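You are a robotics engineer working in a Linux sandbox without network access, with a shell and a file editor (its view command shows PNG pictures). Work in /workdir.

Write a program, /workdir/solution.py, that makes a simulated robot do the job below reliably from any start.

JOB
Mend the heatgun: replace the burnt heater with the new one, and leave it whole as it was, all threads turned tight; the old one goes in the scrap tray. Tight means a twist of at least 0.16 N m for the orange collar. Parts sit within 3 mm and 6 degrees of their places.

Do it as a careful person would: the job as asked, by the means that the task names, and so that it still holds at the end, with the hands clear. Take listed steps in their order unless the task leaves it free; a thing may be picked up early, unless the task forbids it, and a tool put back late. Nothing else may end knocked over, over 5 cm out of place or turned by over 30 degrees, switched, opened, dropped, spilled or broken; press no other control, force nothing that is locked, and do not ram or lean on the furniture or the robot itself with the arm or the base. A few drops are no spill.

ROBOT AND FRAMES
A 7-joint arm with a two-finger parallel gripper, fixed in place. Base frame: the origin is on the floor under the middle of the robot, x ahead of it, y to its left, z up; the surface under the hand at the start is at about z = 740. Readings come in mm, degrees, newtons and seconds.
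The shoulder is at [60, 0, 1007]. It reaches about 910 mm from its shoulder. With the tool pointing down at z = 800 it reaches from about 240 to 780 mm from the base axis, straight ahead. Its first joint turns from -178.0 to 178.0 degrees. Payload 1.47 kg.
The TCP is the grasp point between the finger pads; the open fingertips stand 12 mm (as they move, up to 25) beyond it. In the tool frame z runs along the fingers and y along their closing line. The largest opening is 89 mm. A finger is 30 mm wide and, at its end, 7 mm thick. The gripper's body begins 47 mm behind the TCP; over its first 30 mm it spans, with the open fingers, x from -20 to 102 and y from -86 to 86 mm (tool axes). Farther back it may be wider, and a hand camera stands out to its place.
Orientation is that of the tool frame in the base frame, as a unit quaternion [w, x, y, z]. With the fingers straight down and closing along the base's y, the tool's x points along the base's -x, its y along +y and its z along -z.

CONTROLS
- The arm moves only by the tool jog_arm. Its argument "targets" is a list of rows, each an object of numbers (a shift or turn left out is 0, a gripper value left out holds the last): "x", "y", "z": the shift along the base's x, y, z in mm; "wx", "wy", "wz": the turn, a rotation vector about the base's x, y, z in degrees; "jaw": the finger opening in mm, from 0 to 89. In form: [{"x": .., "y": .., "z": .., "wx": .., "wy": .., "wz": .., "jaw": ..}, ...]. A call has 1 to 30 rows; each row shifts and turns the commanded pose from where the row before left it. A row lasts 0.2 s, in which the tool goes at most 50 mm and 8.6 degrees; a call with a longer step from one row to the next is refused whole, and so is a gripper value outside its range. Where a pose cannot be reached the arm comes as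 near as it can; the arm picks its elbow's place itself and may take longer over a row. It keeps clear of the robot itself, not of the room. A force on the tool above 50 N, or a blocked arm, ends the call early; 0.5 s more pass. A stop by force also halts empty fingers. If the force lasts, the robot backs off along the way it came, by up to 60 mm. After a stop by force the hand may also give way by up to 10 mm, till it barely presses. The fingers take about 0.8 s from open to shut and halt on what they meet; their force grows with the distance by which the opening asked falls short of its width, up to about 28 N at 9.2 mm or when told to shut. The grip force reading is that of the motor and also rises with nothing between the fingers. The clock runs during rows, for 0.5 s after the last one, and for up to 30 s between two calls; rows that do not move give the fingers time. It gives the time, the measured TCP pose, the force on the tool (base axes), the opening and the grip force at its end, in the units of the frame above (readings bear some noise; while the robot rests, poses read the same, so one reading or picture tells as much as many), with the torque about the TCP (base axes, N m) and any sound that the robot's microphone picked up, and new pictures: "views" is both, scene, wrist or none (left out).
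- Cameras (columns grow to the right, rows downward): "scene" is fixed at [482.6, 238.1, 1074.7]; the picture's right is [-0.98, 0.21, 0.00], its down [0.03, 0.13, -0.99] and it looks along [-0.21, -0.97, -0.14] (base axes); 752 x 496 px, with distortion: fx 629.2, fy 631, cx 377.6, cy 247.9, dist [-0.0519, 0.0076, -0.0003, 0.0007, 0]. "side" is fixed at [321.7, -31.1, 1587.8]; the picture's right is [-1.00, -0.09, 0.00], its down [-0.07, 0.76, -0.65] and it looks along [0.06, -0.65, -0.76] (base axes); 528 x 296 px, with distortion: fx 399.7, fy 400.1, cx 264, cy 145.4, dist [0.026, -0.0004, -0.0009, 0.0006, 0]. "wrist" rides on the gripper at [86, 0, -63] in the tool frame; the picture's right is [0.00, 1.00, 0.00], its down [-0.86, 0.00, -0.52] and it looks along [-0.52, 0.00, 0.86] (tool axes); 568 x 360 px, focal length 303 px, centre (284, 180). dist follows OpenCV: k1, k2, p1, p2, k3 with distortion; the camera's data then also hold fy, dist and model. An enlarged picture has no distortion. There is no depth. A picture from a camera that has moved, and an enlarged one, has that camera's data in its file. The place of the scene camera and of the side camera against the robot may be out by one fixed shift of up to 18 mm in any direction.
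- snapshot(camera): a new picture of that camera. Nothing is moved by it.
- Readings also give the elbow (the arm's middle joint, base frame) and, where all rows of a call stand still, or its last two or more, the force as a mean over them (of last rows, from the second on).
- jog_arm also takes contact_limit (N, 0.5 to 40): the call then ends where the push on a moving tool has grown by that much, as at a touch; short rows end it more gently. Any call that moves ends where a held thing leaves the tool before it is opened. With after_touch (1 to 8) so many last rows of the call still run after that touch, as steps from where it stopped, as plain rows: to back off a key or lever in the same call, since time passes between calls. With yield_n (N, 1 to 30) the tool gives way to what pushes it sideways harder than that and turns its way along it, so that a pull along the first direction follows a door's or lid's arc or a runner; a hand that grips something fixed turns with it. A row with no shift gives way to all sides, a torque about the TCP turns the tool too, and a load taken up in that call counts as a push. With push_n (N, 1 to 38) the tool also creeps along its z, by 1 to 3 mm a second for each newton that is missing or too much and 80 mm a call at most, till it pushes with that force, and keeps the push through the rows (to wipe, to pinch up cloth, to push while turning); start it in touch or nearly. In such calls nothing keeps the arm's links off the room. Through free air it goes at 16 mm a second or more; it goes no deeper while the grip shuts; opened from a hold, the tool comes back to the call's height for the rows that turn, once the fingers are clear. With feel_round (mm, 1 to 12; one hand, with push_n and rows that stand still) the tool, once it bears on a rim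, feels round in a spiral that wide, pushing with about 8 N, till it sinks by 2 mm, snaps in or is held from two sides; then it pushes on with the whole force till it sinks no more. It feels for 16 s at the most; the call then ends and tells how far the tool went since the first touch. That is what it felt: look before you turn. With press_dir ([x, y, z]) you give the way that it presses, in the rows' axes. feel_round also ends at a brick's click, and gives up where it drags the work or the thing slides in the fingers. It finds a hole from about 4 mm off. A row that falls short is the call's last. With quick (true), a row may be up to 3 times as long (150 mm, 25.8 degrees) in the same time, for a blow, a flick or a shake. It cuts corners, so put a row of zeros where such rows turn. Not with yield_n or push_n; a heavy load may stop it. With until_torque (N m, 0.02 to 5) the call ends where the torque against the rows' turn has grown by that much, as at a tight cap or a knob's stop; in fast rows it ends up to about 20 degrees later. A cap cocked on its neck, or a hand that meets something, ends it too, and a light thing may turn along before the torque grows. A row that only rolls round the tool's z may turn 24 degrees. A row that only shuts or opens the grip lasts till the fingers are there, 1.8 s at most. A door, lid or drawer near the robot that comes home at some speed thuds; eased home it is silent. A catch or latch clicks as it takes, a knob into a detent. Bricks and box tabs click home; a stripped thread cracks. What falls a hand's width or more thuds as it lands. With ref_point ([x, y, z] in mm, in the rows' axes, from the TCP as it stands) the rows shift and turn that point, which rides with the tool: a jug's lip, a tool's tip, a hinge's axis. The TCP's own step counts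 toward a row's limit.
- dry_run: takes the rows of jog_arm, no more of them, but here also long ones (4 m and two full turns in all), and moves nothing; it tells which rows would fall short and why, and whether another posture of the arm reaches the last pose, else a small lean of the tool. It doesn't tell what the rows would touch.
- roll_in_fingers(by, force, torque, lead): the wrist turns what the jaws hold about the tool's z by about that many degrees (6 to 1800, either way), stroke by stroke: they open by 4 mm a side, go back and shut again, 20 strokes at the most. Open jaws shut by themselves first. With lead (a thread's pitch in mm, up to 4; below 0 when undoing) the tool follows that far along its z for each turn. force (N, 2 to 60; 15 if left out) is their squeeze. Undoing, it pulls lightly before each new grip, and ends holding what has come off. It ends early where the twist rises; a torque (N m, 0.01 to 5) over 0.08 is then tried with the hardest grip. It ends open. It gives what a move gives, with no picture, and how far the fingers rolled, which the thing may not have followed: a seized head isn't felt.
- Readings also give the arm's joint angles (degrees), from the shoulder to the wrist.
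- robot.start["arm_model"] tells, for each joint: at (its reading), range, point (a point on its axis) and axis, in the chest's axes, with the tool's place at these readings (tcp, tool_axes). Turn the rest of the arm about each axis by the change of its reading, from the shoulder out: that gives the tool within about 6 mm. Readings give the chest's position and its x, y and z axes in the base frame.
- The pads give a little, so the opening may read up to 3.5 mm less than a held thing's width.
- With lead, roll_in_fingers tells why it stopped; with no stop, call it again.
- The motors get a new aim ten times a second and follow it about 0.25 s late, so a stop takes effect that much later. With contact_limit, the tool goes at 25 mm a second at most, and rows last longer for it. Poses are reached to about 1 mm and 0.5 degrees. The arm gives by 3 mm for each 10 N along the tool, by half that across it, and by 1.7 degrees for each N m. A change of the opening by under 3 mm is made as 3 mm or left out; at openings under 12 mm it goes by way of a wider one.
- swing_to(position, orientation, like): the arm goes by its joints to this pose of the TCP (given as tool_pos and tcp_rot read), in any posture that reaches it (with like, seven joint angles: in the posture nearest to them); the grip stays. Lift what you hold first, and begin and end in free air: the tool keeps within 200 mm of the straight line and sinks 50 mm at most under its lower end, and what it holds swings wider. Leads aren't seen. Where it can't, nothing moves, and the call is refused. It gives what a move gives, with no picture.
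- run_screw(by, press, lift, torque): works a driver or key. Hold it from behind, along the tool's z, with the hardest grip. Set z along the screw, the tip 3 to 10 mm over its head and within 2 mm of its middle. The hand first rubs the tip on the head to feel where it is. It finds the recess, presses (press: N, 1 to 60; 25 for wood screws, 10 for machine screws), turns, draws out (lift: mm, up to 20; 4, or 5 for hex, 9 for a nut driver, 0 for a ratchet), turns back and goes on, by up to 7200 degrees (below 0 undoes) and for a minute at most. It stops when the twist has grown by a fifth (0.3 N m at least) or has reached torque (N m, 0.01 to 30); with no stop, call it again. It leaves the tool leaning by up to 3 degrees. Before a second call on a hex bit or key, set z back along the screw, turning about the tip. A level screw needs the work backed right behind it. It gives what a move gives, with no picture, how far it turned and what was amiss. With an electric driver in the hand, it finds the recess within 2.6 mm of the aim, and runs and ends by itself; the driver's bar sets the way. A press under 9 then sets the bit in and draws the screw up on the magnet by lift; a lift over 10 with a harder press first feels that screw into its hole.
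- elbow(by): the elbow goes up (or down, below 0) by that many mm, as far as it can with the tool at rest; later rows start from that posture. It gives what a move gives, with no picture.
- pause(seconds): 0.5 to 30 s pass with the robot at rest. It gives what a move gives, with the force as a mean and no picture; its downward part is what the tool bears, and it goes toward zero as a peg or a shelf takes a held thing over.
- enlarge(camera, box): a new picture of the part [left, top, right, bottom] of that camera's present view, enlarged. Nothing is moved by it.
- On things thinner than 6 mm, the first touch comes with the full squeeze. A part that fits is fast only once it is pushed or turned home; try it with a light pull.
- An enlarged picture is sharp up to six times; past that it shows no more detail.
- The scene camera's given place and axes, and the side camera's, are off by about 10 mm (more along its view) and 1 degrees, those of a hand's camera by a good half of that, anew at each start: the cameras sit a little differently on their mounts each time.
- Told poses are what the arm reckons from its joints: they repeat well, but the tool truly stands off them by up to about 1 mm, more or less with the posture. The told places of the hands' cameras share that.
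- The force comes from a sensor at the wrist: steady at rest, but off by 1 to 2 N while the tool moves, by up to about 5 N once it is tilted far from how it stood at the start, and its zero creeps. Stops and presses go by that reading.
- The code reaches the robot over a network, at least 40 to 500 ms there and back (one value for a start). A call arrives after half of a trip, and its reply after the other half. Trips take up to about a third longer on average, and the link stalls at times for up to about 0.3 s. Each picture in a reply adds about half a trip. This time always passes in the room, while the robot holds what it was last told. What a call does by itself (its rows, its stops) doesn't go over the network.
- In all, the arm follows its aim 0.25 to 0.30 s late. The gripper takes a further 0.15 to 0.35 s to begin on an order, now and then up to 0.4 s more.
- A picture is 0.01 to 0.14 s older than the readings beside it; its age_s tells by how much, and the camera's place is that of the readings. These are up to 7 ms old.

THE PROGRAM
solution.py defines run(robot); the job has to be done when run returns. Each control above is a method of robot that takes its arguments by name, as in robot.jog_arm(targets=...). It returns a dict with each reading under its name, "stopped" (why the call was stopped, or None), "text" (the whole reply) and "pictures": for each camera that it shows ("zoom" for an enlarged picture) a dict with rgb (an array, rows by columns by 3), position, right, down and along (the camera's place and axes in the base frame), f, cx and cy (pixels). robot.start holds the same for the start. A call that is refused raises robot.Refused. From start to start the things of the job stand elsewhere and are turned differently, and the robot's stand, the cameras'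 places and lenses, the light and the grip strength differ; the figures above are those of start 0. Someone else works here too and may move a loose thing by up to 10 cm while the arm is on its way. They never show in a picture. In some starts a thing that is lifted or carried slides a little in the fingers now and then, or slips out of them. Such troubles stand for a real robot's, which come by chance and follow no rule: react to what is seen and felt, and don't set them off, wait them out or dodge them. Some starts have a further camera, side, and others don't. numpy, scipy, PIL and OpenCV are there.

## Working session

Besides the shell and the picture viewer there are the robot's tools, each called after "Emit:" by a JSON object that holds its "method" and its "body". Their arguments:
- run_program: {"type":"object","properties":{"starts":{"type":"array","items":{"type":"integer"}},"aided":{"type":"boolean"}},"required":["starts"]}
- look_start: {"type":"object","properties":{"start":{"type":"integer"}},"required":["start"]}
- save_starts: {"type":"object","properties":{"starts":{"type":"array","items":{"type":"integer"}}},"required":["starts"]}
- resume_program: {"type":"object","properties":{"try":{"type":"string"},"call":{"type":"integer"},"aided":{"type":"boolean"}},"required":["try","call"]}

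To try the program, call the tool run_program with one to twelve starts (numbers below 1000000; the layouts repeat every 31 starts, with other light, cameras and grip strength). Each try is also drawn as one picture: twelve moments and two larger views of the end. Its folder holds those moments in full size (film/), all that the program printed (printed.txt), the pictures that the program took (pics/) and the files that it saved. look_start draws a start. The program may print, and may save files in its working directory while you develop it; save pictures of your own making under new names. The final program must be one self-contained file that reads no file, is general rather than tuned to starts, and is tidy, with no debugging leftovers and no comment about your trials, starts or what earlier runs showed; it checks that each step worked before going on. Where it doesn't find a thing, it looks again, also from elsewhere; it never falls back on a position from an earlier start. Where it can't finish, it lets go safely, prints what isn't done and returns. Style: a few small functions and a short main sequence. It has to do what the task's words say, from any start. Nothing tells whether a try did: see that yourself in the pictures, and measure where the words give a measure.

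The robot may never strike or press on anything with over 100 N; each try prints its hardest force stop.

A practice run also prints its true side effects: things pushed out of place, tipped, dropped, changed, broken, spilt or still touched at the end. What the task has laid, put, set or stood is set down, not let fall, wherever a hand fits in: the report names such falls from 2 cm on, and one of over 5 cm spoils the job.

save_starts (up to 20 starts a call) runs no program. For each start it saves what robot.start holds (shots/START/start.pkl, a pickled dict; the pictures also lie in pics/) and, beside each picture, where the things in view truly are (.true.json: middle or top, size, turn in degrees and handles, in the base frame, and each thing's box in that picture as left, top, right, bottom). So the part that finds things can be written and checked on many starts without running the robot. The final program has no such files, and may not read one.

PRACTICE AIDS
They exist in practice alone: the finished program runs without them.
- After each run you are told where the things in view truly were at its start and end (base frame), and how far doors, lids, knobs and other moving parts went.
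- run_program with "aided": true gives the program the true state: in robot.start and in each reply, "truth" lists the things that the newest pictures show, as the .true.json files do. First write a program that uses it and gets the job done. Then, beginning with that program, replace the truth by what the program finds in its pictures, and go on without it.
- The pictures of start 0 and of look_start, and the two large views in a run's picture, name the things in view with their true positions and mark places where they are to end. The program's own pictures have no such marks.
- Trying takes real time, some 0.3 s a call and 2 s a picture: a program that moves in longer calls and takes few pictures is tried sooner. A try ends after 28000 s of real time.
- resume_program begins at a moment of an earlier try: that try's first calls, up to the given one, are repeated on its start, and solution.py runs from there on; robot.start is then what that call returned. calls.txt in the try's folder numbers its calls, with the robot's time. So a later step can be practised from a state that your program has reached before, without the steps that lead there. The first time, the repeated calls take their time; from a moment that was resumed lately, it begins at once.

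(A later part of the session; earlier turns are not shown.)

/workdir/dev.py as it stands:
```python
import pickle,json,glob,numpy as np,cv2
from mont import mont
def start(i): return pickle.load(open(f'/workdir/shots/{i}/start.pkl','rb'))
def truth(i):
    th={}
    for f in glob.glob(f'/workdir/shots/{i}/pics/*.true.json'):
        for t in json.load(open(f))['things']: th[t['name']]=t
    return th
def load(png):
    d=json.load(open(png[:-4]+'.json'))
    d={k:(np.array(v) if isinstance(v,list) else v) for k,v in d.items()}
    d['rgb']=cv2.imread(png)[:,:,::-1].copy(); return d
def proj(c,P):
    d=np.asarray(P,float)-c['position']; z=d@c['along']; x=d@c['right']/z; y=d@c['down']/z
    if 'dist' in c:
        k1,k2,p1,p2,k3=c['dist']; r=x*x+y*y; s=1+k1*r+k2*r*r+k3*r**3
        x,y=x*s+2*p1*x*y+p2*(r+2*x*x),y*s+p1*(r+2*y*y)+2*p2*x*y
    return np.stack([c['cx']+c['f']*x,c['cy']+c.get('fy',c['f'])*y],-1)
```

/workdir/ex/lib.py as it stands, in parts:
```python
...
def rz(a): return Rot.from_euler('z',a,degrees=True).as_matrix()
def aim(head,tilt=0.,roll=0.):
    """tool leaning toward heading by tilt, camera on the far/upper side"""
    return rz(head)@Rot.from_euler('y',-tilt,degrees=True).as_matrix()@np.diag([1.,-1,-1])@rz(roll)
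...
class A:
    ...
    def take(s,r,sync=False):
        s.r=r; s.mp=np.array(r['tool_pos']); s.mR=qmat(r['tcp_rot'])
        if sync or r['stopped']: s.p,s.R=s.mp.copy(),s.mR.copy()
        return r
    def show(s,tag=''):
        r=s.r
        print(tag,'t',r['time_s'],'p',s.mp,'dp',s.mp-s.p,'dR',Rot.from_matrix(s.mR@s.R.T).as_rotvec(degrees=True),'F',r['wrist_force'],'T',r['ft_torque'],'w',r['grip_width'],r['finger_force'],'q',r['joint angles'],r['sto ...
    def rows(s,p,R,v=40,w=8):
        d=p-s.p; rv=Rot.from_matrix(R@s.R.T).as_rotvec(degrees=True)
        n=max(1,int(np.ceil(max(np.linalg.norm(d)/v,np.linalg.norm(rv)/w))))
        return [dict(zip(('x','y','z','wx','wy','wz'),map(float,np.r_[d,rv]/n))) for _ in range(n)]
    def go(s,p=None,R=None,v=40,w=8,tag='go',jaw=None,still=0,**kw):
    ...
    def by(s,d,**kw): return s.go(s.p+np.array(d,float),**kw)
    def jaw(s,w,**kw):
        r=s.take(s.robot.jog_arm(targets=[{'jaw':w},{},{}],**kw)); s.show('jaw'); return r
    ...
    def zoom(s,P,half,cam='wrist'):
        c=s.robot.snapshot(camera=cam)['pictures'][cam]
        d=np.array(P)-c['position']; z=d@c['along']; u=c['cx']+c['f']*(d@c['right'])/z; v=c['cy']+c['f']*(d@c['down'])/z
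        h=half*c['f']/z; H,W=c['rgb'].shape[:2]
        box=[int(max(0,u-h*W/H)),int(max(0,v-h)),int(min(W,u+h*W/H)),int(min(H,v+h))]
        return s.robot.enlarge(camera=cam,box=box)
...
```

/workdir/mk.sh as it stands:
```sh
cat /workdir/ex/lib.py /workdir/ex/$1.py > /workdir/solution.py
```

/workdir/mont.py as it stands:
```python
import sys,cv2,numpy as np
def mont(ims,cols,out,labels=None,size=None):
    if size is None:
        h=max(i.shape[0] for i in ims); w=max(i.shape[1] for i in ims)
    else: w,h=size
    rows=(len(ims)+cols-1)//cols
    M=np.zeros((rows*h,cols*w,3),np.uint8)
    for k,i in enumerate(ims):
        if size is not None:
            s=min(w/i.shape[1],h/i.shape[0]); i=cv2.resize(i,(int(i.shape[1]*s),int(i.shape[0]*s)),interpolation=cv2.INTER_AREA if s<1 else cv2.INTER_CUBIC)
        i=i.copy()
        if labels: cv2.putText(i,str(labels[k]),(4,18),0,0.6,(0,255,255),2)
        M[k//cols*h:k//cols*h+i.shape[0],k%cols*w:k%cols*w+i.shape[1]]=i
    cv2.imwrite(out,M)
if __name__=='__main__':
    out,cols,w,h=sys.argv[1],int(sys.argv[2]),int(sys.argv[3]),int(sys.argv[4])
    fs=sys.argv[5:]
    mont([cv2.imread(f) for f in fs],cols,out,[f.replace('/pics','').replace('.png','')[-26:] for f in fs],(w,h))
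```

View /workdir/v/a.png

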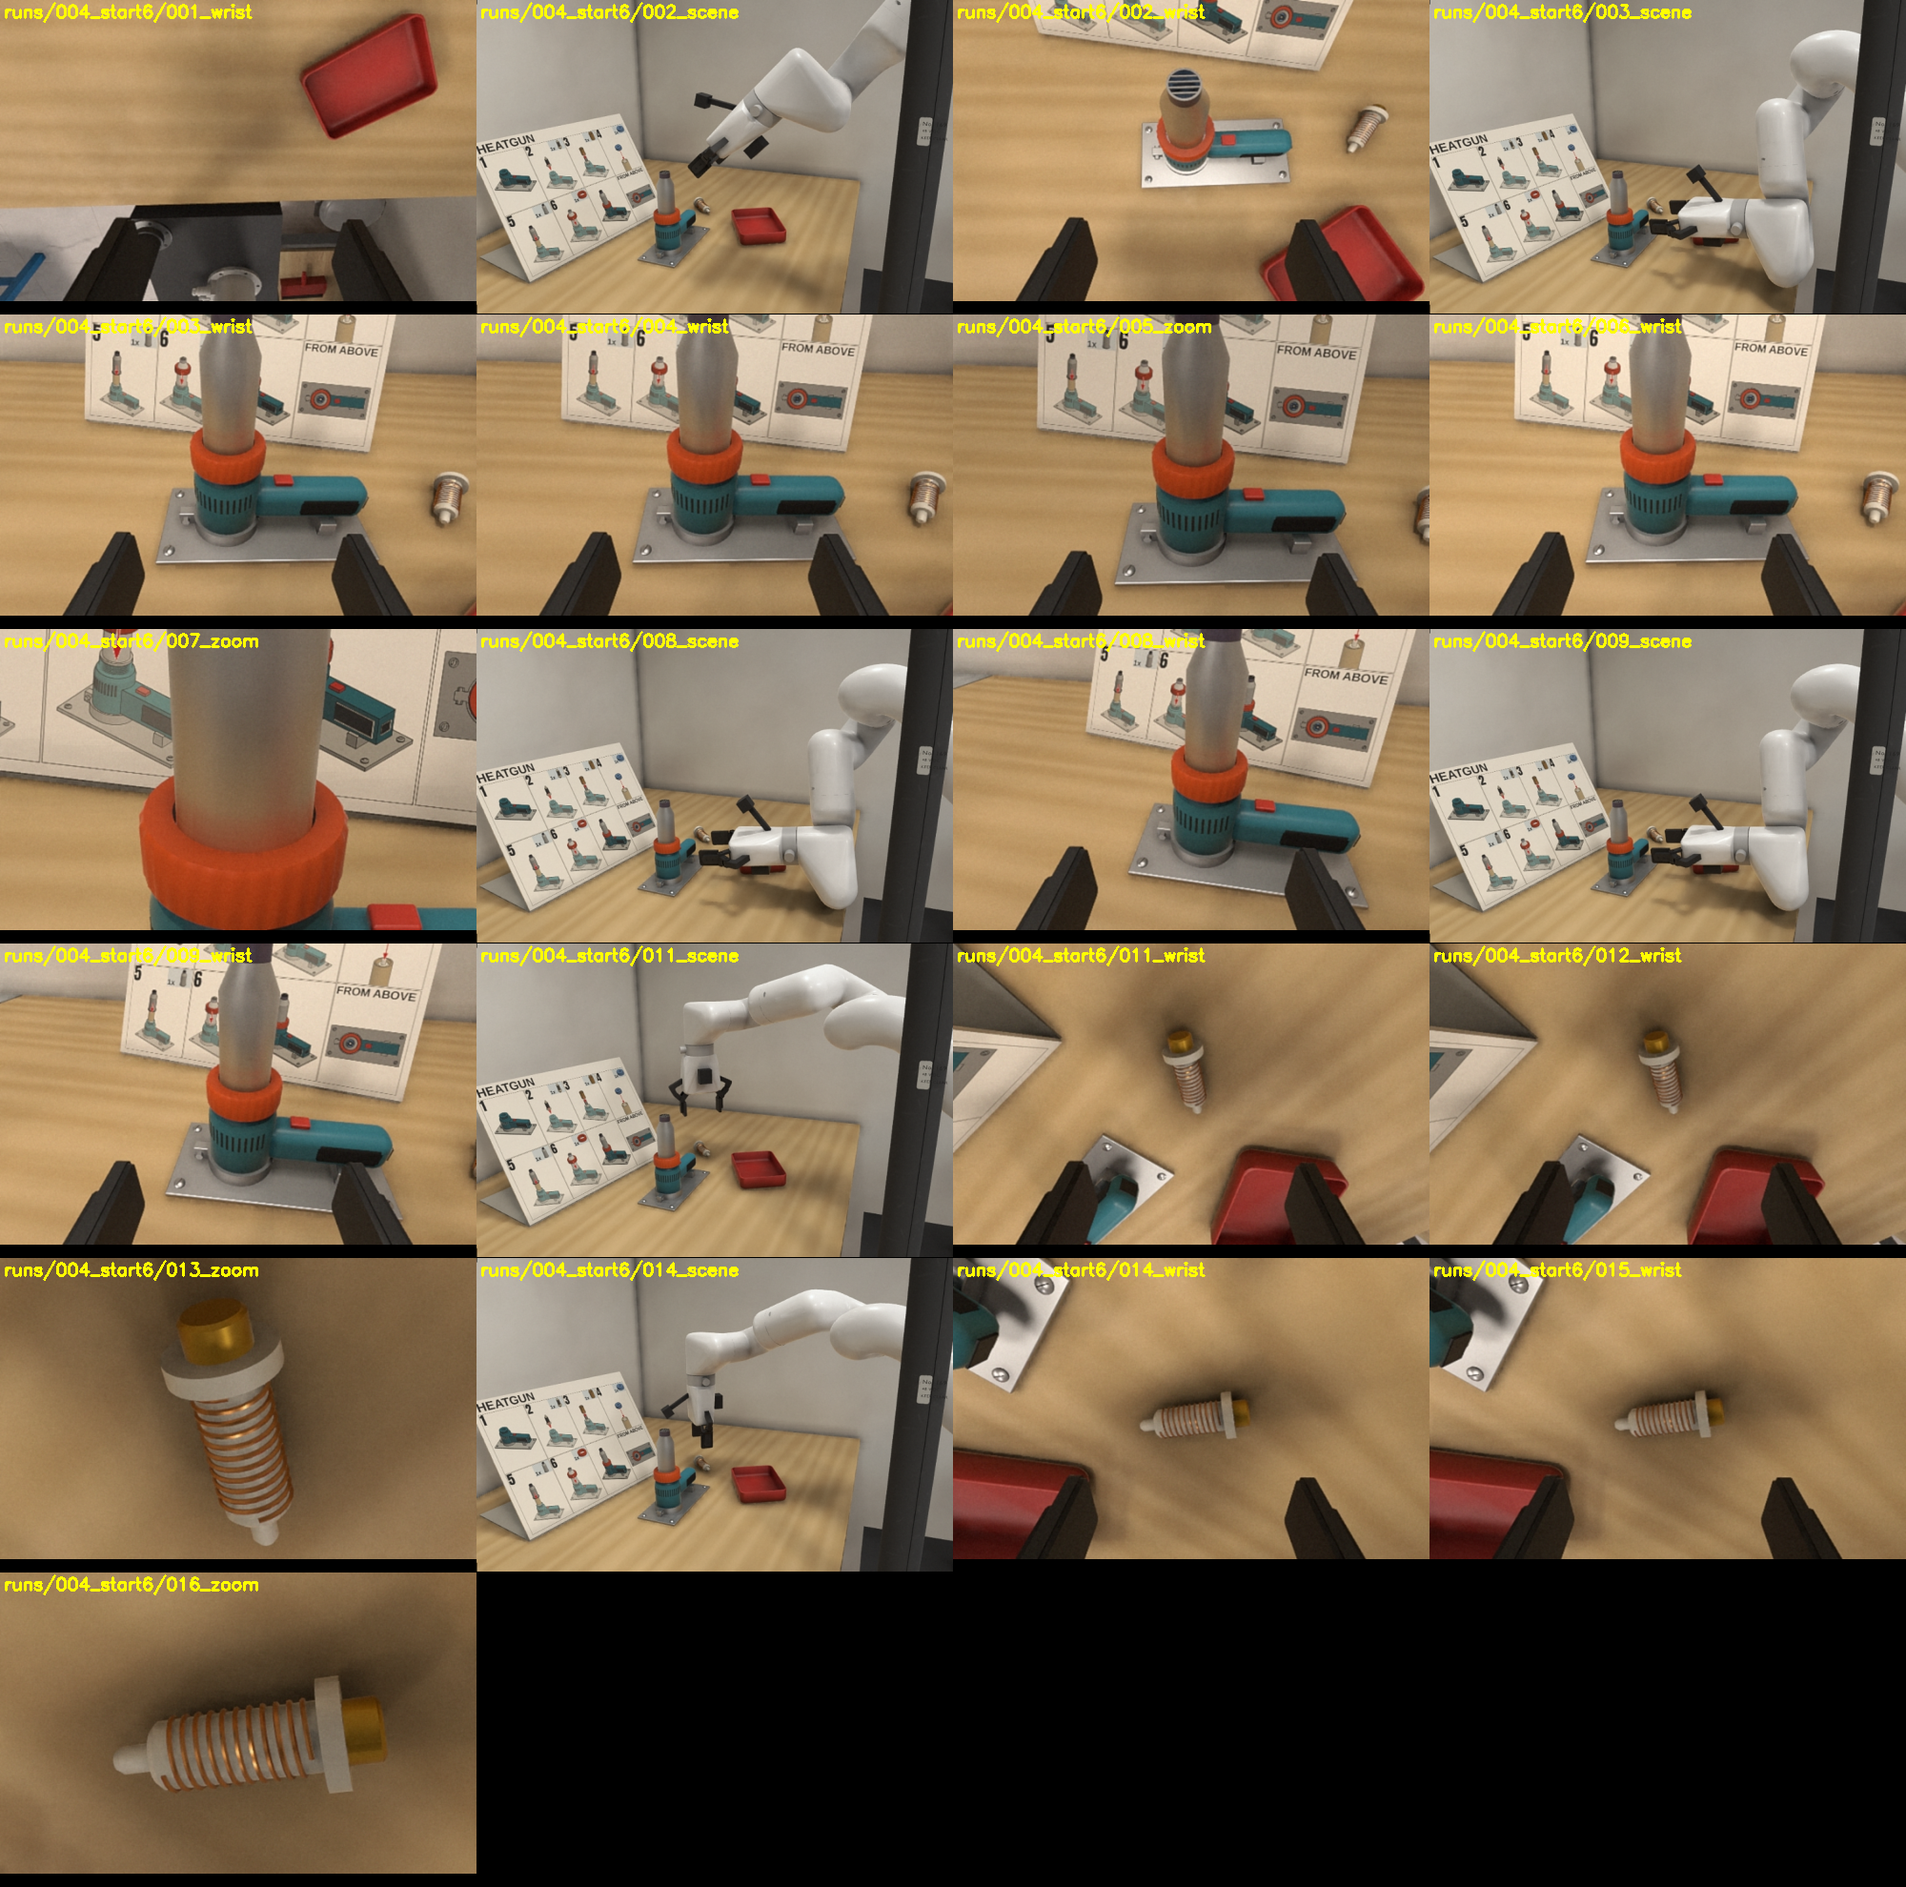

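```bash
cd /workdir; cat > kin.py <<'E'
from dev import *
import sys; sys.path.insert(0,'/workdir/ex')
from lib import *
class Kin:
    def __init__(s,st):
        m=st['arm_model']; o=np.array(st['chest position'])
        s.at=np.array(m['at']); s.rng=np.array(m['range']); s.pt=np.array(m['point'])+o; s.ax=np.array(m['axis']); s.ax/=np.linalg.norm(s.ax,axis=1)[:,None]
        s.tcp=np.array(m['tcp'])+o; s.R=np.array(m['tool_axes']).T
    def fk(s,q):
        R=np.eye(3); t=np.zeros(3); P=[];X=[]
        Rs=Rot.from_rotvec(s.ax*np.radians(np.array(q)-s.at)[:,None]).as_matrix()
        for i in range(7):
            P.append(R@s.pt[i]+t); X.append(R@s.ax[i])
            t=t+R@(s.pt[i]-Rs[i]@s.pt[i]); R=R@Rs[i]
        return R@s.tcp+t,R@s.R,np.array(P),np.array(X)
    def ik(s,p,R,q,n=60):
        q=np.array(q,float)
        for _ in range(n):
            t,Rt,P,X=s.fk(q)
            e=np.r_[p-t,200*Rot.from_matrix(R@Rt.T).as_rotvec()]
            if np.linalg.norm(e)<.2: break
            J=np.r_[np.cross(X,t-P).T,200*X.T]
            dq=np.degrees(J.T@np.linalg.solve(J@J.T+100*np.eye(6),e)); dq*=min(1,15/abs(dq).max())
            q=np.clip(q+dq,s.rng[:,0],s.rng[:,1])
        return q,np.linalg.norm(e)
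E
python3 - <<'E'
from kin import *
k=Kin(start(6))
for q in ([65.6, 53.3, 20.1, 141.5, -6.5, -92.4, -19.5],[62.5, 54.4, 14.5, 138.9, -24.7, -89.8, -16.9],[62.7, 54.6, 15.5, 138.8, -21.5, -90.8, -17.4]):
    p,R,P,X=k.fk(q); print(p,R[:,2],P[5],X[5],P[6])
g=np.array([90,628,832.])
for th in (60,70,75):
  for hd in (-60,-30,0,30,60):
    q,e=k.ik(g,aim(87+hd,th),[87,30,0,120,0,-40,0]); p,R,P,X=k.fk(q); print(th,hd,q,round(e,1),P[5],P[3])
for r in (700,740,780,820,860,900):
    for th in range(0,70,5):
        q,e=k.ik(np.array([60,r,758.]),aim(90,th),[90,60,0,50,0,60,0],200)
        if e<1: print(r,th,q); break
E
```

```text
[ 93.26 519.81 840.91] [ 0.05  0.99 -0.15] [ 57.95 266.55 805.06] [-0.95  0.09  0.3 ] [ 86.02 371.78 862.73]
[ 90.82 522.46 838.09] [-0.14  0.98 -0.11] [105.22 268.72 792.49] [-0.96 -0.1   0.27] [111.43 375.   854.56]
[ 96.03 524.4  840.28] [-0.09  0.99 -0.1 ] [ 98.69 270.61 792.82] [-0.96 -0.06  0.28] [110.11 376.05 855.58]
60 -60 [112.    70.22  -5.32  54.76 116.82 -65.66 -62.54] 0.0 [-146.64  583.08  925.02] [ -45.26  273.91 1056.95]
60 -30 [116.44  45.73 -11.28 111.48  66.51 -40.95 -20.55] 0.0 [-68.09 433.39 893.72] [ -40.12  224.67 1174.65]
60 0 [ 87.48  38.2    0.01 128.43   0.57 -46.63  -0.16] 0.0 [ 76.68 376.64 889.56] [  69.91  222.26 1204.81]
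60 30 [ 58.32  45.46  11.28 112.15 -65.13 -40.92  19.67] 0.0 [226.1  417.33 893.4 ] [ 180.08  213.87 1175.8 ]
60 60 [  62.27   69.46    5.67   56.34 -116.59  -64.81   61.97] 0.0 [320.75 558.21 924.51] [ 191.76  261.51 1060.87]
70 -60 [113.83  75.33  -6.25  53.99 107.97 -70.23 -54.52] 0.1 [-158.09  570.86  874.96] [ -54.48  273.74 1030.69]
70 -30 [111.99  51.49  -6.07 111.    57.93 -55.86 -13.06] 0.1 [-64.4  421.55 846.85] [ -32.74  244.87 1148.59]
70 0 [ 87.44  45.84   0.05 126.22   0.51 -62.06  -0.11] 0.0 [ 76.42 370.46 844.98] [  71.12  246.58 1173.45]
70 30 [ 62.77  51.28   6.1  111.58 -56.86 -55.89  12.47] 0.1 [221.43 406.21 846.7 ] [ 174.71  234.88 1149.56]
70 60 [  60.43   74.53    6.58   55.73 -107.65  -69.46   53.69] 0.1 [330.72 544.67 874.17] [ 201.12  260.69 1034.87]
75 -60 [114.12  78.79  -6.45  51.71 103.98 -73.2  -51.96] 0.1 [-160.3   567.48  850.65] [ -56.11  274.02 1012.79]
75 -30 [110.59  55.05  -4.7  109.39  55.41 -62.52 -10.95] 0.1 [-62.37 419.69 823.82] [ -30.83  254.44 1131.98]
75 0 [ 87.42  50.     0.06 124.08   0.48 -69.08  -0.1 ] 0.1 [ 76.42 370.23 822.48] [  71.69  257.98 1155.11]
75 30 [ 64.15  54.85   4.76 109.95 -54.43 -62.56  10.41] 0.0 [219.26 404.62 823.69] [ 173.83  244.63 1132.89]
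75 60 [  60.14   77.91    6.76   53.65 -103.64  -72.47   50.97] 0.1 [332.45 540.96 849.7 ] [ 202.89  261.02 1017.37]
700 0 [90.01 62.74  0.   54.81  0.   62.44  0.  ]
740 5 [90.01 72.16  0.   38.71  0.   64.11  0.  ]
780 15 [90.01 74.36  0.   38.02  0.   52.59  0.  ]
820 25 [90.03 84.94 -0.1  22.9   0.12 47.07 -0.02]
860 45 [90.01 84.16  0.   36.12 -0.   14.7   0.  ]
```

```bash
cd /workdir; cat >> ex/lib.py <<'E'
def stroke(a,g,by,dz=0,w=7.5,tag='stroke',**kw):
    n=int(np.ceil(abs(by)/w)); rows=[]; p=a.p.copy()
    for i in range(n):
        p2=g+rz(by/n)@(p-g)+[0,0,dz/n]; d=p2-p; p=p2
        rows.append(dict(x=float(d[0]),y=float(d[1]),z=float(d[2]),wz=by/n))
    a.p=p; a.R=rz(by)@a.R
    r=a.take(a.robot.jog_arm(targets=rows,**kw)); a.show(tag); return r
def tr(a,*names):
    for t in a.r.get('truth',[]):
        if not names or t['name'] in names: print('   ',[v for v in t.values()])
E
cat > ex/e2.py <<'E'
def run(robot):
    a=A(robot)
    g=np.array([90,628,829.])
    head=np.degrees(np.arctan2(g[1],g[0]-60))
    a.go(g+[0,-150,200],aim(head))
    R=aim(head-45,70); z=R[:,2]
    a.go(g-90*z+[0,0,60],R,jaw=75)
    a.go(g-90*z+[0,0,4],R)
    a.go(g-8*z+[0,0,4],v=15,contact_limit=8,views='both')
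    a.zoom(g,80,'scene')
    for k in range(12):
        a.jaw(0)
        if k==0:
            for j in range(6): stroke(a,g,5,0,w=2.5)
            stroke(a,g,60,.4)
        else: stroke(a,g,90,.5)
        a.by([0,0,3],v=1,tag='pull',views='wrist'); tr(a,'orange collar')
        a.by([0,0,-3],v=1)
        a.jaw(72)
        stroke(a,g,-90,tag='back')
    a.zoom(g,80,'scene')
E
sh mk.sh e2
```

```text
(no output)
```

Emit:
{"method": "run_program", "body": {"starts": [6], "aided": true}}

```text
start 6: the program ran to its end; ended at 171 s after 86 calls; force stops 0; side effects: none; picture: runs/005_start6/film.png
truly, at the start (base frame, mm): steel barrel middle [90.0, 628.0, 878.0], turned 0.0 degrees; heater middle [330.0, 649.0, 753.0], turned -129.0 degrees; orange collar middle [90.0, 628.0, 829.0], turned 0.0 degrees; gun scrap top [259.0, 471.0, 744.0], turned 29.0 degrees
truly, at the end (base frame, mm): steel barrel middle [90.0, 628.0, 878.0], turned 0.0 degrees; heater middle [330.0, 649.0, 753.0], turned -129.0 degrees; orange collar middle [90.0, 628.0, 835.0], turned 3.0 degrees; gun scrap top [259.0, 471.0, 744.0], turned 29.0 degrees; leaflet middle [99.0, 878.0, 873.0], turned -11.0 degrees; scrap tray middle [259.0, 471.0, 755.0], turned 29.0 degrees
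F [2.2, 0.6, -0.8] T [0.04, 0.02, 0.13] w 71.6 0.0 q [39.9, 85.8, 78.8, 119.1, -155.5, 110.1, 111.1]  
jaw t 148.3 p [ 84.6 622.6 836.3] dp [ 0.16 -0.34 -4.34] dR [-0.11 -0.05  0.01] F [1.8, 0.0, -0.4] T [0.02, 0.04, 0.13] w 57.6 27.5 q [39.9, 85.9, 78.9, 119.1, -155.2, 110.0, 111.1]  
stroke t 151.3 p [ 95.7 622.3 836.5] dp [ 0.64 -0.14 -4.64] dR [ 0.11 -0.1  -0.18] F [1.3, -0.8, 1.6] T [0.0, -0.12, -0.21] w 57.6 27.7 q [25.0, 81.1, 63.5, 82.5, -162.9, -27.6, 74.7]  
pull t 152.5 p [ 95.7 622.3 836.5] dp [ 0.64 -0.14 -7.64] dR [ 0.02 -0.16 -0.29] F [0.9, -1.9, -4.2] T [0.06, -0.15, -0.2] w 57.6 27.6 q [25.5, 79.9, 61.3, 83.1, -157.8, -27.9, 70.6]  
    ['orange collar', [90.0, 628.0, 834.0], [58.0, 58.0, 19.0], -88.0, 0, [825.0, 844.0]]
go t 153.8 p [ 95.7 622.3 836.5] dp [ 0.64 -0.14 -4.64] dR [-0.04 -0.21 -0.11] F [0.8, -3.1, 1.1] T [-0.02, -0.13, -0.21] w 57.6 27.8 q [26.0, 78.8, 59.2, 83.5, -152.7, -28.3, 66.6]  
jaw t 155.4 p [ 95.5 622.6 836.3] dp [ 0.44  0.16 -4.84] dR [ 0.11 -0.1  -0.18] F [-0.2, -2.2, 1.2] T [-0.02, -0.12, -0.23] w 71.6 0.0 q [26.1, 78.9, 59.2, 83.5, -152.8, -28.3, 66.6]  
back t 158.5 p [ 84.6 622.4 836.2] dp [ 0.16 -0.54 -4.94] dR [ 0.19  0.07 -0.04] F [2.2, 0.3, -0.3] T [0.02, 0.07, 0.17] w 71.6 0.1 q [39.8, 85.9, 78.9, 119.3, -155.4, 110.1, 111.3]  
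jaw t 160.4 p [ 84.6 622.8 836.2] dp [ 0.16 -0.14 -4.94] dR [ 0.2  -0.03 -0.21] F [1.8, 0.1, -0.5] T [0.03, 0.03, 0.14] w 57.6 28.0 q [40.0, 86.0, 79.0, 119.1, -155.3, 110.2, 111.4]  
stroke t 163.4 p [ 95.5 622.2 836.7] dp [ 0.44 -0.24 -4.94] dR [ 0.01  0.12 -0.07] F [1.1, -1.6, 4.1] T [-0.08, -0.16, -0.22] w 57.6 27.8 q [25.1, 81.5, 64.0, 82.2, -164.1, -27.9, 75.8]  
pull t 164.6 p [ 95.2 622.2 838.9] dp [ 0.14 -0.24 -5.74] dR [-0.05  0.15 -0.16] F [0.5, -2.4, 1.5] T [-0.06, -0.14, -0.17] w 57.6 27.8 q [25.6, 79.7, 61.4, 82.9, -157.8, -28.2, 71.2]  
    ['orange collar', [89.0, 628.0, 837.0], [58.0, 58.0, 19.0], 3.0, 0, [827.0, 846.0]]
go t 165.9 p [ 95.6 622.2 836.9] dp [ 0.54 -0.24 -4.74] dR [-0.05  0.15 -0.16] F [0.2, -2.5, 2.5] T [-0.03, -0.14, -0.21] w 57.6 27.6 q [26.4, 78.6, 58.4, 83.4, -151.2, -28.8, 65.6]  
jaw t 167.5 p [ 95.7 622.2 835.9] dp [ 0.64 -0.24 -5.74] dR [-0.05  0.15 -0.16] F [-0.3, -2.3, 1.4] T [-0.04, -0.15, -0.24] w 71.6 0.0 q [26.4, 78.7, 58.4, 83.4, -151.3, -28.8, 65.5]  
back t 170.5 p [ 84.8 623.1 836.4] dp [ 0.36  0.16 -5.24] dR [ 0.14  0.12 -0.22] F [1.7, 0.2, -0.7] T [0.04, 0.03, 0.14] w 71.6 0.0 q [39.9, 86.0, 79.0, 119.0, -155.2, 110.1, 111.3]
```

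```bash
cd /workdir; cut -c1-250 runs/005_start6/printed.txt | head -52; grep "orange" runs/005_start6/printed.txt; grep "^pull" runs/005_start6/printed.txt | cut -c1-150;  ls runs/005_start6/pics/*.png | wc -l; P=runs/005_start6/pics; python3 mont.py v/a.png 3 660 435 $P/004_*.png $P/*zoom.png $P/014_wrist.png runs/005_start6/film/1[01]*
```

```text
go t 3.2 p [  90.2  477.8 1028.8] dp [ 0.2 -0.2 -0.2] dR [-0.   -0.16 -0.26] F [-0.5, 0.0, 0.2] T [0.02, -0.06, 0.0] w 88.8 0.0 q [97.0, 0.0, -10.6, 106.8, -0.2, 73.3, -0.5]  
go t 6.2 p [ 27.5 571.2 920.3] dp [0.09 0.08 0.52] dR [-0.11  0.13 -0.08] F [1.2, 0.6, 0.0] T [-0.04, 0.06, 0.05] w 74.8 0.1 q [109.3, 17.9, 2.7, 122.1, -92.5, 62.4, 136.8]  
go t 7.4 p [ 27.5 571.4 864.3] dp [0.09 0.28 0.52] dR [ 0.01  0.   -0.16] F [1.5, 0.9, -0.3] T [-0.02, 0.05, 0.05] w 74.8 0.2 q [109.1, 25.5, 3.0, 120.9, -96.0, 63.3, 144.0]  
go t 11.3 p [ 84.7 622.5 835.7] dp [ 0.26 -0.44 -0.04] dR [-0.07  0.04 -0.11] F [1.5, 0.6, -0.2] T [-0.01, 0.06, 0.08] w 74.8 0.1 q [104.7, 33.8, -2.1, 112.6, -102.7, 56.4, 145.2]  
jaw t 13.6 p [ 84.  622.9 836.3] dp [-0.44 -0.04  0.56] dR [-0.06  0.08  0.1 ] F [-0.4, -0.4, -0.2] T [-0.02, 0.06, 0.07] w 57.6 27.5 q [104.6, 33.7, -2.1, 112.6, -102.8, 56.3, 145.2]  
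stroke t 14.6 p [ 84.5 622.4 836.3] dp [-0.4  -0.08  0.56] dR [-0.07  0.03 -0.54] F [-1.5, 0.4, -0.3] T [-0.03, 0.0, -0.16] w 57.6 27.2 q [103.8, 32.1, -2.7, 115.2, -108.9, 53.3, 147.6]  
stroke t 15.6 p [ 85.  621.9 836.3] dp [-0.4  -0.15  0.56] dR [-0.08  0.07 -0.31] F [-0.9, 0.2, 0.1] T [-0.05, 0.08, -0.06] w 57.6 27.7 q [102.7, 30.5, -3.3, 117.6, -116.5, 50.1, 150.7]  
stroke t 16.6 p [ 85.5 621.5 836.3] dp [-0.43 -0.18  0.56] dR [-0.04  0.07 -0.42] F [-0.5, 0.5, -0.2] T [0.0, 0.05, -0.05] w 57.6 28.2 q [101.4, 29.2, -3.7, 119.5, -124.1, 47.5, 153.9]  
stroke t 17.7 p [ 86.3 621.1 836.1] dp [-0.2  -0.25  0.36] dR [-0.12 -0.01 -0.17] F [0.2, 0.7, -0.2] T [0.01, 0.06, 0.12] w 57.6 28.0 q [99.7, 28.1, -3.9, 121.1, -133.1, 44.9, 157.9]  
stroke t 18.7 p [ 86.9 620.6 836.2] dp [-0.19 -0.47  0.46] dR [-0.03  0.01 -0.16] F [0.3, 0.6, 0.1] T [-0.02, 0.06, 0.13] w 57.6 27.8 q [97.8, 27.2, -3.8, 122.1, -141.9, 43.0, 161.9]  
stroke t 19.7 p [ 87.6 620.4 836.3] dp [-0.11 -0.44  0.56] dR [-0.05 -0.01 -0.25] F [0.4, 0.0, 0.9] T [-0.08, 0.09, 0.13] w 57.6 27.0 q [95.6, 26.6, -3.4, 122.9, -151.0, 41.4, 166.2]  
stroke t 23.9 p [ 95.9 622.2 836.3] dp [ 0.84 -0.24  0.16] dR [-0.04 -0.13 -0.38] F [0.3, -0.6, 1.4] T [-0.08, -0.06, -0.17] w 57.6 27.6 q [26.5, 77.6, 57.0, 84.4, -147.6, -28.7, 62.5]  
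pull t 25.1 p [ 95.9 622.3 836.3] dp [ 0.84 -0.14 -2.84] dR [-0.04 -0.13 -0.38] F [1.1, -4.2, -5.3] T [0.01, -0.07, -0.22] w 57.6 27.5 q [26.6, 77.5, 56.9, 84.3, -147.5, -28.7, 62.5]  
    ['orange collar', [90.0, 628.0, 829.0], [58.0, 58.0, 19.0], 90.0, 0, [820.0, 839.0]]
go t 26.4 p [ 95.9 622.3 836.3] dp [ 0.84 -0.14  0.16] dR [-0.04 -0.13 -0.38] F [1.3, -5.6, 1.5] T [-0.09, -0.16, -0.22] w 57.6 27.5 q [26.6, 77.5, 56.8, 84.3, -147.4, -28.8, 62.4]  
jaw t 28.0 p [ 95.5 622.2 836.3] dp [ 0.44 -0.24  0.16] dR [-0.04 -0.13 -0.38] F [-0.1, -1.9, 1.6] T [-0.08, -0.15, -0.19] w 72.0 0.1 q [26.7, 77.6, 56.8, 84.3, -147.4, -28.7, 62.4]  
back t 31.0 p [ 86.2 622.9 836.5] dp [ 1.76 -0.04  0.36] dR [-0.07  0.04 -0.11] F [1.8, 0.3, -0.3] T [0.01, 0.06, 0.12] w 72.0 0.0 q [39.0, 89.0, 80.2, 119.4, -158.3, 111.1, 108.6]  
jaw t 33.6 p [ 84.6 622.9 836. ] dp [ 0.16 -0.04 -0.14] dR [ 0.04  0.01 -0.01] F [2.0, 0.3, -0.5] T [0.02, 0.05, 0.15] w 57.6 27.8 q [39.2, 89.0, 80.1, 119.4, -158.4, 111.2, 108.8]  
stroke t 36.6 p [ 95.7 622.3 836.4] dp [ 0.64 -0.14 -0.24] dR [0.04 0.04 0.05] F [1.3, -1.3, 1.7] T [-0.03, -0.1, -0.22] w 57.6 27.5 q [25.7, 80.2, 61.6, 82.4, -158.7, -28.3, 71.4]  
pull t 37.8 p [ 95.7 622.3 836.5] dp [ 0.64 -0.14 -3.14] dR [-0.06 -0.02 -0.06] F [0.7, -1.2, -6.5] T [0.02, -0.15, -0.2] w 57.6 28.0 q [26.2, 78.9, 59.1, 83.2, -153.0, -28.7, 67.0]  
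    ['orange collar', [90.0, 628.0, 830.0], [58.0, 58.0, 19.0], 180.0, 0, [820.0, 839.0]]
go t 39.1 p [ 95.7 622.3 836.5] dp [ 0.64 -0.14 -0.14] dR [-0.06 -0.02 -0.06] F [0.7, -3.5, 1.4] T [-0.07, -0.17, -0.21] w 57.6 28.0 q [26.2, 78.9, 59.1, 83.1, -153.0, -28.7, 66.9]  
jaw t 40.7 p [ 95.7 622.3 836.4] dp [ 0.64 -0.14 -0.24] dR [-0.06 -0.02 -0.06] F [0.0, -2.1, 1.2] T [-0.02, -0.11, -0.2] w 72.0 0.1 q [26.2, 78.9, 59.1, 83.1, -153.0, -28.7, 66.9]  
back t 43.7 p [ 85.4 622.9 836.9] dp [ 0.96 -0.04  0.26] dR [ 0.04  0.01 -0.01] F [2.4, 0.4, -0.5] T [0.01, 0.07, 0.17] w 72.0 0.0 q [39.4, 87.6, 79.7, 119.2, -156.9, 110.7, 109.8]  
jaw t 46.1 p [ 84.9 622.9 836. ] dp [ 0.46 -0.04 -0.64] dR [ 0.05 -0.09 -0.19] F [1.6, 0.2, -0.2] T [0.0, 0.06, 0.13] w 57.6 28.1 q [39.6, 87.6, 79.6, 119.2, -156.9, 110.7, 109.8]  
stroke t 49.1 p [ 95.6 622.5 836.6] dp [ 0.54  0.06 -0.54] dR [ 0.   -0.05  0.03] F [1.2, -0.8, 2.3] T [-0.02, -0.17, -0.19] w 57.6 27.9 q [25.2, 81.4, 63.9, 82.1, -164.0, -27.8, 75.7]  
pull t 50.3 p [ 95.6 622.6 836.7] dp [ 0.54  0.16 -3.44] dR [-0.08 -0.08 -0.02] F [0.2, -1.1, -5.9] T [-0.01, -0.16, -0.19] w 57.6 27.7 q [25.7, 80.0, 61.3, 82.8, -158.1, -28.1, 71.0]  
    ['orange collar', [90.0, 628.0, 830.0], [58.0, 58.0, 19.0], -90.0, 0, [821.0, 840.0]]
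go t 51.6 p [ 95.6 622.6 836.7] dp [ 0.54  0.16 -0.44] dR [-0.01 -0.15 -0.15] F [0.4, -3.4, 1.2] T [-0.05, -0.15, -0.21] w 57.6 28.1 q [26.1, 79.0, 59.4, 83.2, -153.6, -28.5, 67.4]  
jaw t 53.2 p [ 95.5 622.5 836.6] dp [ 0.44  0.06 -0.54] dR [-0.08 -0.08 -0.02] F [0.0, -2.2, 1.3] T [-0.03, -0.12, -0.21] w 72.0 0.1 q [26.2, 79.0, 59.4, 83.2, -153.7, -28.5, 67.5]  
back t 56.2 p [ 85.3 622.5 835.9] dp [ 0.86 -0.44 -1.24] dR [0.21 0.08 0.11] F [1.4, 0.6, -0.5] T [0.02, 0.02, 0.08] w 72.0 0.0 q [39.6, 86.0, 78.9, 119.3, -155.6, 110.0, 111.3]  
jaw t 58.1 p [ 84.5 622.6 836.4] dp [ 0.06 -0.34 -0.74] dR [0.21 0.08 0.11] F [1.7, 0.4, -0.8] T [0.05, 0.01, 0.12] w 57.6 27.7 q [39.8, 85.9, 78.9, 119.3, -155.5, 110.0, 111.3]  
stroke t 61.1 p [ 95.9 622.3 836.7] dp [ 0.84 -0.14 -0.94] dR [ 0.01  0.12 -0.07] F [1.4, -0.9, 3.7] T [-0.07, -0.13, -0.19] w 57.6 28.2 q [25.1, 81.4, 63.7, 82.2, -163.5, -28.0, 75.4]  
pull t 62.3 p [ 95.9 622.3 836.8] dp [ 0.84 -0.14 -3.84] dR [-0.05  0.15 -0.16] F [0.4, -1.9, -3.9] T [0.02, -0.14, -0.21] w 57.6 27.6 q [25.7, 79.9, 61.0, 82.8, -157.3, -28.3, 70.5]  
    ['orange collar', [90.0, 628.0, 831.0], [58.0, 58.0, 19.0], 0.0, 0, [821.0, 840.0]]
go t 64.4 p [ 95.9 622.3 836.7] dp [ 0.84 -0.14 -0.94] dR [ 0.01  0.12 -0.07] F [0.2, -2.6, 3.3] T [-0.04, -0.14, -0.21] w 57.6 28.0 q [26.4, 78.6, 58.4, 83.4, -151.1, -28.9, 65.5]  
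jaw t 66.8 p [ 95.7 622.6 836.2] dp [ 0.64  0.16 -1.44] dR [ 0.01  0.12 -0.07] F [-0.1, -2.0, 1.3] T [-0.04, -0.13, -0.2] w 72.0 0.0 q [26.5, 78.6, 58.3, 83.3, -151.1, -28.9, 65.4]  
back t 69.8 p [ 85.1 623.1 836.7] dp [ 0.66  0.16 -0.94] dR [ 0.28  0.   -0.15] F [2.0, 0.4, -0.4] T [0.02, 0.05, 0.15] w 72.0 0.2 q [39.9, 85.9, 78.9, 119.1, -155.4, 110.1, 111.4]  
jaw t 71.6 p [ 84.7 622.8 836.6] dp [ 0.26 -0.14 -1.04] dR [ 0.26 -0.01 -0.3 ] F [1.6, 0.3, -0.9] T [0.06, -0.02, 0.11] w 57.6 27.8 q [40.0, 85.9, 78.9, 119.0, -155.3, 110.2, 111.4]  
stroke t 74.6 p [ 95.6 622.3 837. ] dp [ 0.54 -0.14 -1.14] dR [0.11 0.18 0.04] F [0.7, -0.9, 4.0] T [-0.04, -0.15, -0.28] w 57.6 27.6 q [25.3, 81.3, 63.4, 82.1, -162.7, -28.1, 74.7]  
pull t 75.9 p [ 95.6 622.4 837.1] dp [ 0.54 -0.04 -4.04] dR [ 0.05  0.21 -0.05] F [-0.6, -1.0, -3.1] T [0.0, -0.21, -0.24] w 57.6 28.0 q [25.8, 80.0, 61.1, 82.6, -157.3, -28.5, 70.4]  
    ['orange collar', [90.0, 628.0, 831.0], [58.0, 58.0, 19.0], 90.0, 0, [822.0, 841.0]]
go t 77.9 p [ 95.6 622.4 837.1] dp [ 0.54 -0.04 -1.04] dR [0.11 0.18 0.04] F [0.1, -3.0, 4.5] T [-0.08, -0.16, -0.23] w 57.6 27.7 q [26.3, 79.0, 59.1, 83.0, -152.7, -28.9, 66.7]  
jaw t 80.3 p [ 95.8 622.5 836.3] dp [ 0.74  0.06 -1.84] dR [ 0.05  0.21 -0.05] F [0.1, -2.1, 1.6] T [-0.06, -0.14, -0.19] w 72.0 0.1 q [26.3, 79.1, 59.0, 83.0, -152.7, -28.9, 66.6]  
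back t 83.6 p [ 84.8 622.6 836.4] dp [ 0.36 -0.34 -1.74] dR [ 0.23  0.06 -0.33] F [2.0, 0.4, -0.3] T [0.0, 0.07, 0.15] w 72.0 0.1 q [40.0, 85.9, 78.9, 119.1, -155.2, 110.2, 111.5]  
jaw t 85.4 p [ 84.6 622.7 836.2] dp [ 0.16 -0.24 -1.94] dR [ 0.2  -0.03 -0.21] F [1.5, 0.3, -0.2] T [-0.01, 0.06, 0.12] w 57.6 27.9 q [40.0, 85.9, 78.9, 119.1, -155.2, 110.2, 111.5]  
stroke t 88.4 p [ 96.  622.2 836.4] dp [ 0.94 -0.24 -2.24] dR [-0.07  0.05 -0.33] F [1.1, -0.5, 1.7] T [-0.04, -0.16, -0.2] w 57.6 27.2 q [25.0, 81.3, 63.6, 82.4, -163.3, -27.7, 75.2]  
pull t 89.7 p [ 96.  622.2 836.4] dp [ 0.94 -0.24 -5.24] dR [-0.15  0.09 -0.27] F [1.3, -1.2, -5.7] T [-0.03, -0.17, -0.23] w 57.6 27.5 q [25.6, 79.8, 61.1, 83.0, -157.2, -28.0, 70.4]  
    ['orange collar', [90.0, 628.0, 832.0], [58.0, 58.0, 19.0], -180.0, 0, [822.0, 841.0]]
go t 90.9 p [ 96.  622.2 836.4] dp [ 0.94 -0.24 -2.24] dR [-0.09  0.07 -0.18] F [1.2, -2.6, 1.3] T [-0.08, -0.18, -0.22] w 57.6 27.8 q [25.8, 79.4, 60.1, 83.1, -155.1, -28.3, 68.7]  
jaw t 92.5 p [ 95.4 622.6 836.2] dp [ 0.34  0.16 -2.44] dR [-0.09  0.07 -0.18] F [-0.2, -2.3, 1.3] T [-0.03, -0.14, -0.24] w 71.6 0.1 q [25.9, 79.4, 60.1, 83.1, -155.1, -28.2, 68.7]  
back t 95.7 p [ 84.3 622.8 836.2] dp [-0.14 -0.14 -2.44] dR [-0.06  0.17  0.27] F [1.6, 0.5, -0.3] T [0.0, 0.04, 0.1] w 71.6 0.1 q [39.7, 86.0, 79.1, 119.3, -155.3, 109.8, 111.0]  
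    ['orange collar', [90.0, 628.0, 829.0], [58.0, 58.0, 19.0], 90.0, 0, [820.0, 839.0]]
    ['orange collar', [90.0, 628.0, 830.0], [58.0, 58.0, 19.0], 180.0, 0, [820.0, 839.0]]
    ['orange collar', [90.0, 628.0, 830.0], [58.0, 58.0, 19.0], -90.0, 0, [821.0, 840.0]]
    ['orange collar', [90.0, 628.0, 831.0], [58.0, 58.0, 19.0], 0.0, 0, [821.0, 840.0]]
    ['orange collar', [90.0, 628.0, 831.0], [58.0, 58.0, 19.0], 90.0, 0, [822.0, 841.0]]
    ['orange collar', [90.0, 628.0, 832.0], [58.0, 58.0, 19.0], -180.0, 0, [822.0, 841.0]]
    ['orange collar', [90.0, 628.0, 832.0], [58.0, 58.0, 19.0], -90.0, 0, [823.0, 842.0]]
    ['orange collar', [90.0, 628.0, 833.0], [58.0, 58.0, 19.0], 1.0, 0, [823.0, 842.0]]
    ['orange collar', [90.0, 628.0, 833.0], [58.0, 58.0, 19.0], 91.0, 0, [824.0, 843.0]]
    ['orange collar', [90.0, 628.0, 834.0], [58.0, 58.0, 19.0], -178.0, 0, [824.0, 843.0]]
    ['orange collar', [90.0, 628.0, 834.0], [58.0, 58.0, 19.0], -88.0, 0, [825.0, 844.0]]
    ['orange collar', [89.0, 628.0, 837.0], [58.0, 58.0, 19.0], 3.0, 0, [827.0, 846.0]]
pull t 25.1 p [ 95.9 622.3 836.3] dp [ 0.84 -0.14 -2.84] dR [-0.04 -0.13 -0.38] F [1.1, -4.2, -5.3] T [0.01, -0.07, -0.22] w 57.6 27.5 q [26.6, 77.5, 
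pull t 37.8 p [ 95.7 622.3 836.5] dp [ 0.64 -0.14 -3.14] dR [-0.06 -0.02 -0.06] F [0.7, -1.2, -6.5] T [0.02, -0.15, -0.2] w 57.6 28.0 q [26.2, 78.9, 5
pull t 50.3 p [ 95.6 622.6 836.7] dp [ 0.54  0.16 -3.44] dR [-0.08 -0.08 -0.02] F [0.2, -1.1, -5.9] T [-0.01, -0.16, -0.19] w 57.6 27.7 q [25.7, 80.0,
pull t 62.3 p [ 95.9 622.3 836.8] dp [ 0.84 -0.14 -3.84] dR [-0.05  0.15 -0.16] F [0.4, -1.9, -3.9] T [0.02, -0.14, -0.21] w 57.6 27.6 q [25.7, 79.9, 
pull t 75.9 p [ 95.6 622.4 837.1] dp [ 0.54 -0.04 -4.04] dR [ 0.05  0.21 -0.05] F [-0.6, -1.0, -3.1] T [0.0, -0.21, -0.24] w 57.6 28.0 q [25.8, 80.0, 
pull t 89.7 p [ 96.  622.2 836.4] dp [ 0.94 -0.24 -5.24] dR [-0.15  0.09 -0.27] F [1.3, -1.2, -5.7] T [-0.03, -0.17, -0.23] w 57.6 27.5 q [25.6, 79.8,
pull t 101.8 p [ 95.9 622.3 836.6] dp [ 0.84 -0.14 -5.54] dR [-0.22 -0.23 -0.16] F [-0.2, -1.4, -6.6] T [0.02, -0.15, -0.19] w 57.6 27.7 q [25.4, 80.1
pull t 114.1 p [ 95.6 622.4 836.7] dp [ 0.54 -0.04 -5.94] dR [-0.11  0.1   0.03] F [-0.1, -1.3, -4.0] T [0.0, -0.16, -0.23] w 57.6 28.0 q [25.9, 79.9,
pull t 126.1 p [ 95.9 622.4 836.7] dp [ 0.84 -0.04 -6.44] dR [-0.03 -0.03 -0.21] F [0.1, -2.0, -3.7] T [0.0, -0.17, -0.24] w 57.6 27.3 q [25.7, 79.8, 
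pull t 138.6 p [ 95.4 622.7 837.3] dp [ 0.34  0.26 -6.34] dR [-0.19  0.14  0.09] F [0.1, -1.3, -3.4] T [0.04, -0.12, -0.23] w 57.6 27.7 q [25.8, 80.0,
pull t 152.5 p [ 95.7 622.3 836.5] dp [ 0.64 -0.14 -7.64] dR [ 0.02 -0.16 -0.29] F [0.9, -1.9, -4.2] T [0.06, -0.15, -0.2] w 57.6 27.6 q [25.5, 79.9, 
pull t 164.6 p [ 95.2 622.2 838.9] dp [ 0.14 -0.24 -5.74] dR [-0.05  0.15 -0.16] F [0.5, -2.4, 1.5] T [-0.06, -0.14, -0.17] w 57.6 27.8 q [25.6, 79.7,
21[ WARN:0@0.008] global loadsave.cpp:275 findDecoder imread_('runs/005_start6/pics/004_*.png'): can't open/read file: check file path/integrity
[ WARN:0@0.029] global loadsave.cpp:275 findDecoder imread_('runs/005_start6/pics/014_wrist.png'): can't open/read file: check file path/integrity
Traceback (most recent call last):
  File "/workdir/mont.py", line 18, in <module>
    mont([cv2.imread(f) for f in fs],cols,out,[f.replace('/pics','').replace('.png','')[-26:] for f in fs],(w,h))
    ~~~~^^^^^^^^^^^^^^^^^^^^^^^^^^^^^^^^^^^^^^^^^^^^^^^^^^^^^^^^^^^^^^^^^^^^^^^^^^^^^^^^^^^^^^^^^^^^^^^^^^^^^^^^^
  File "/workdir/mont.py", line 10, in mont
    s=min(w/i.shape[1],h/i.shape[0]); i=cv2.resize(i,(int(i.shape[1]*s),int(i.shape[0]*s)),interpolation=cv2.INTER_AREA if s<1 else cv2.INTER_CUBIC)
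            ^^^^^^^
AttributeError: 'NoneType' object has no attribute 'shape'
```

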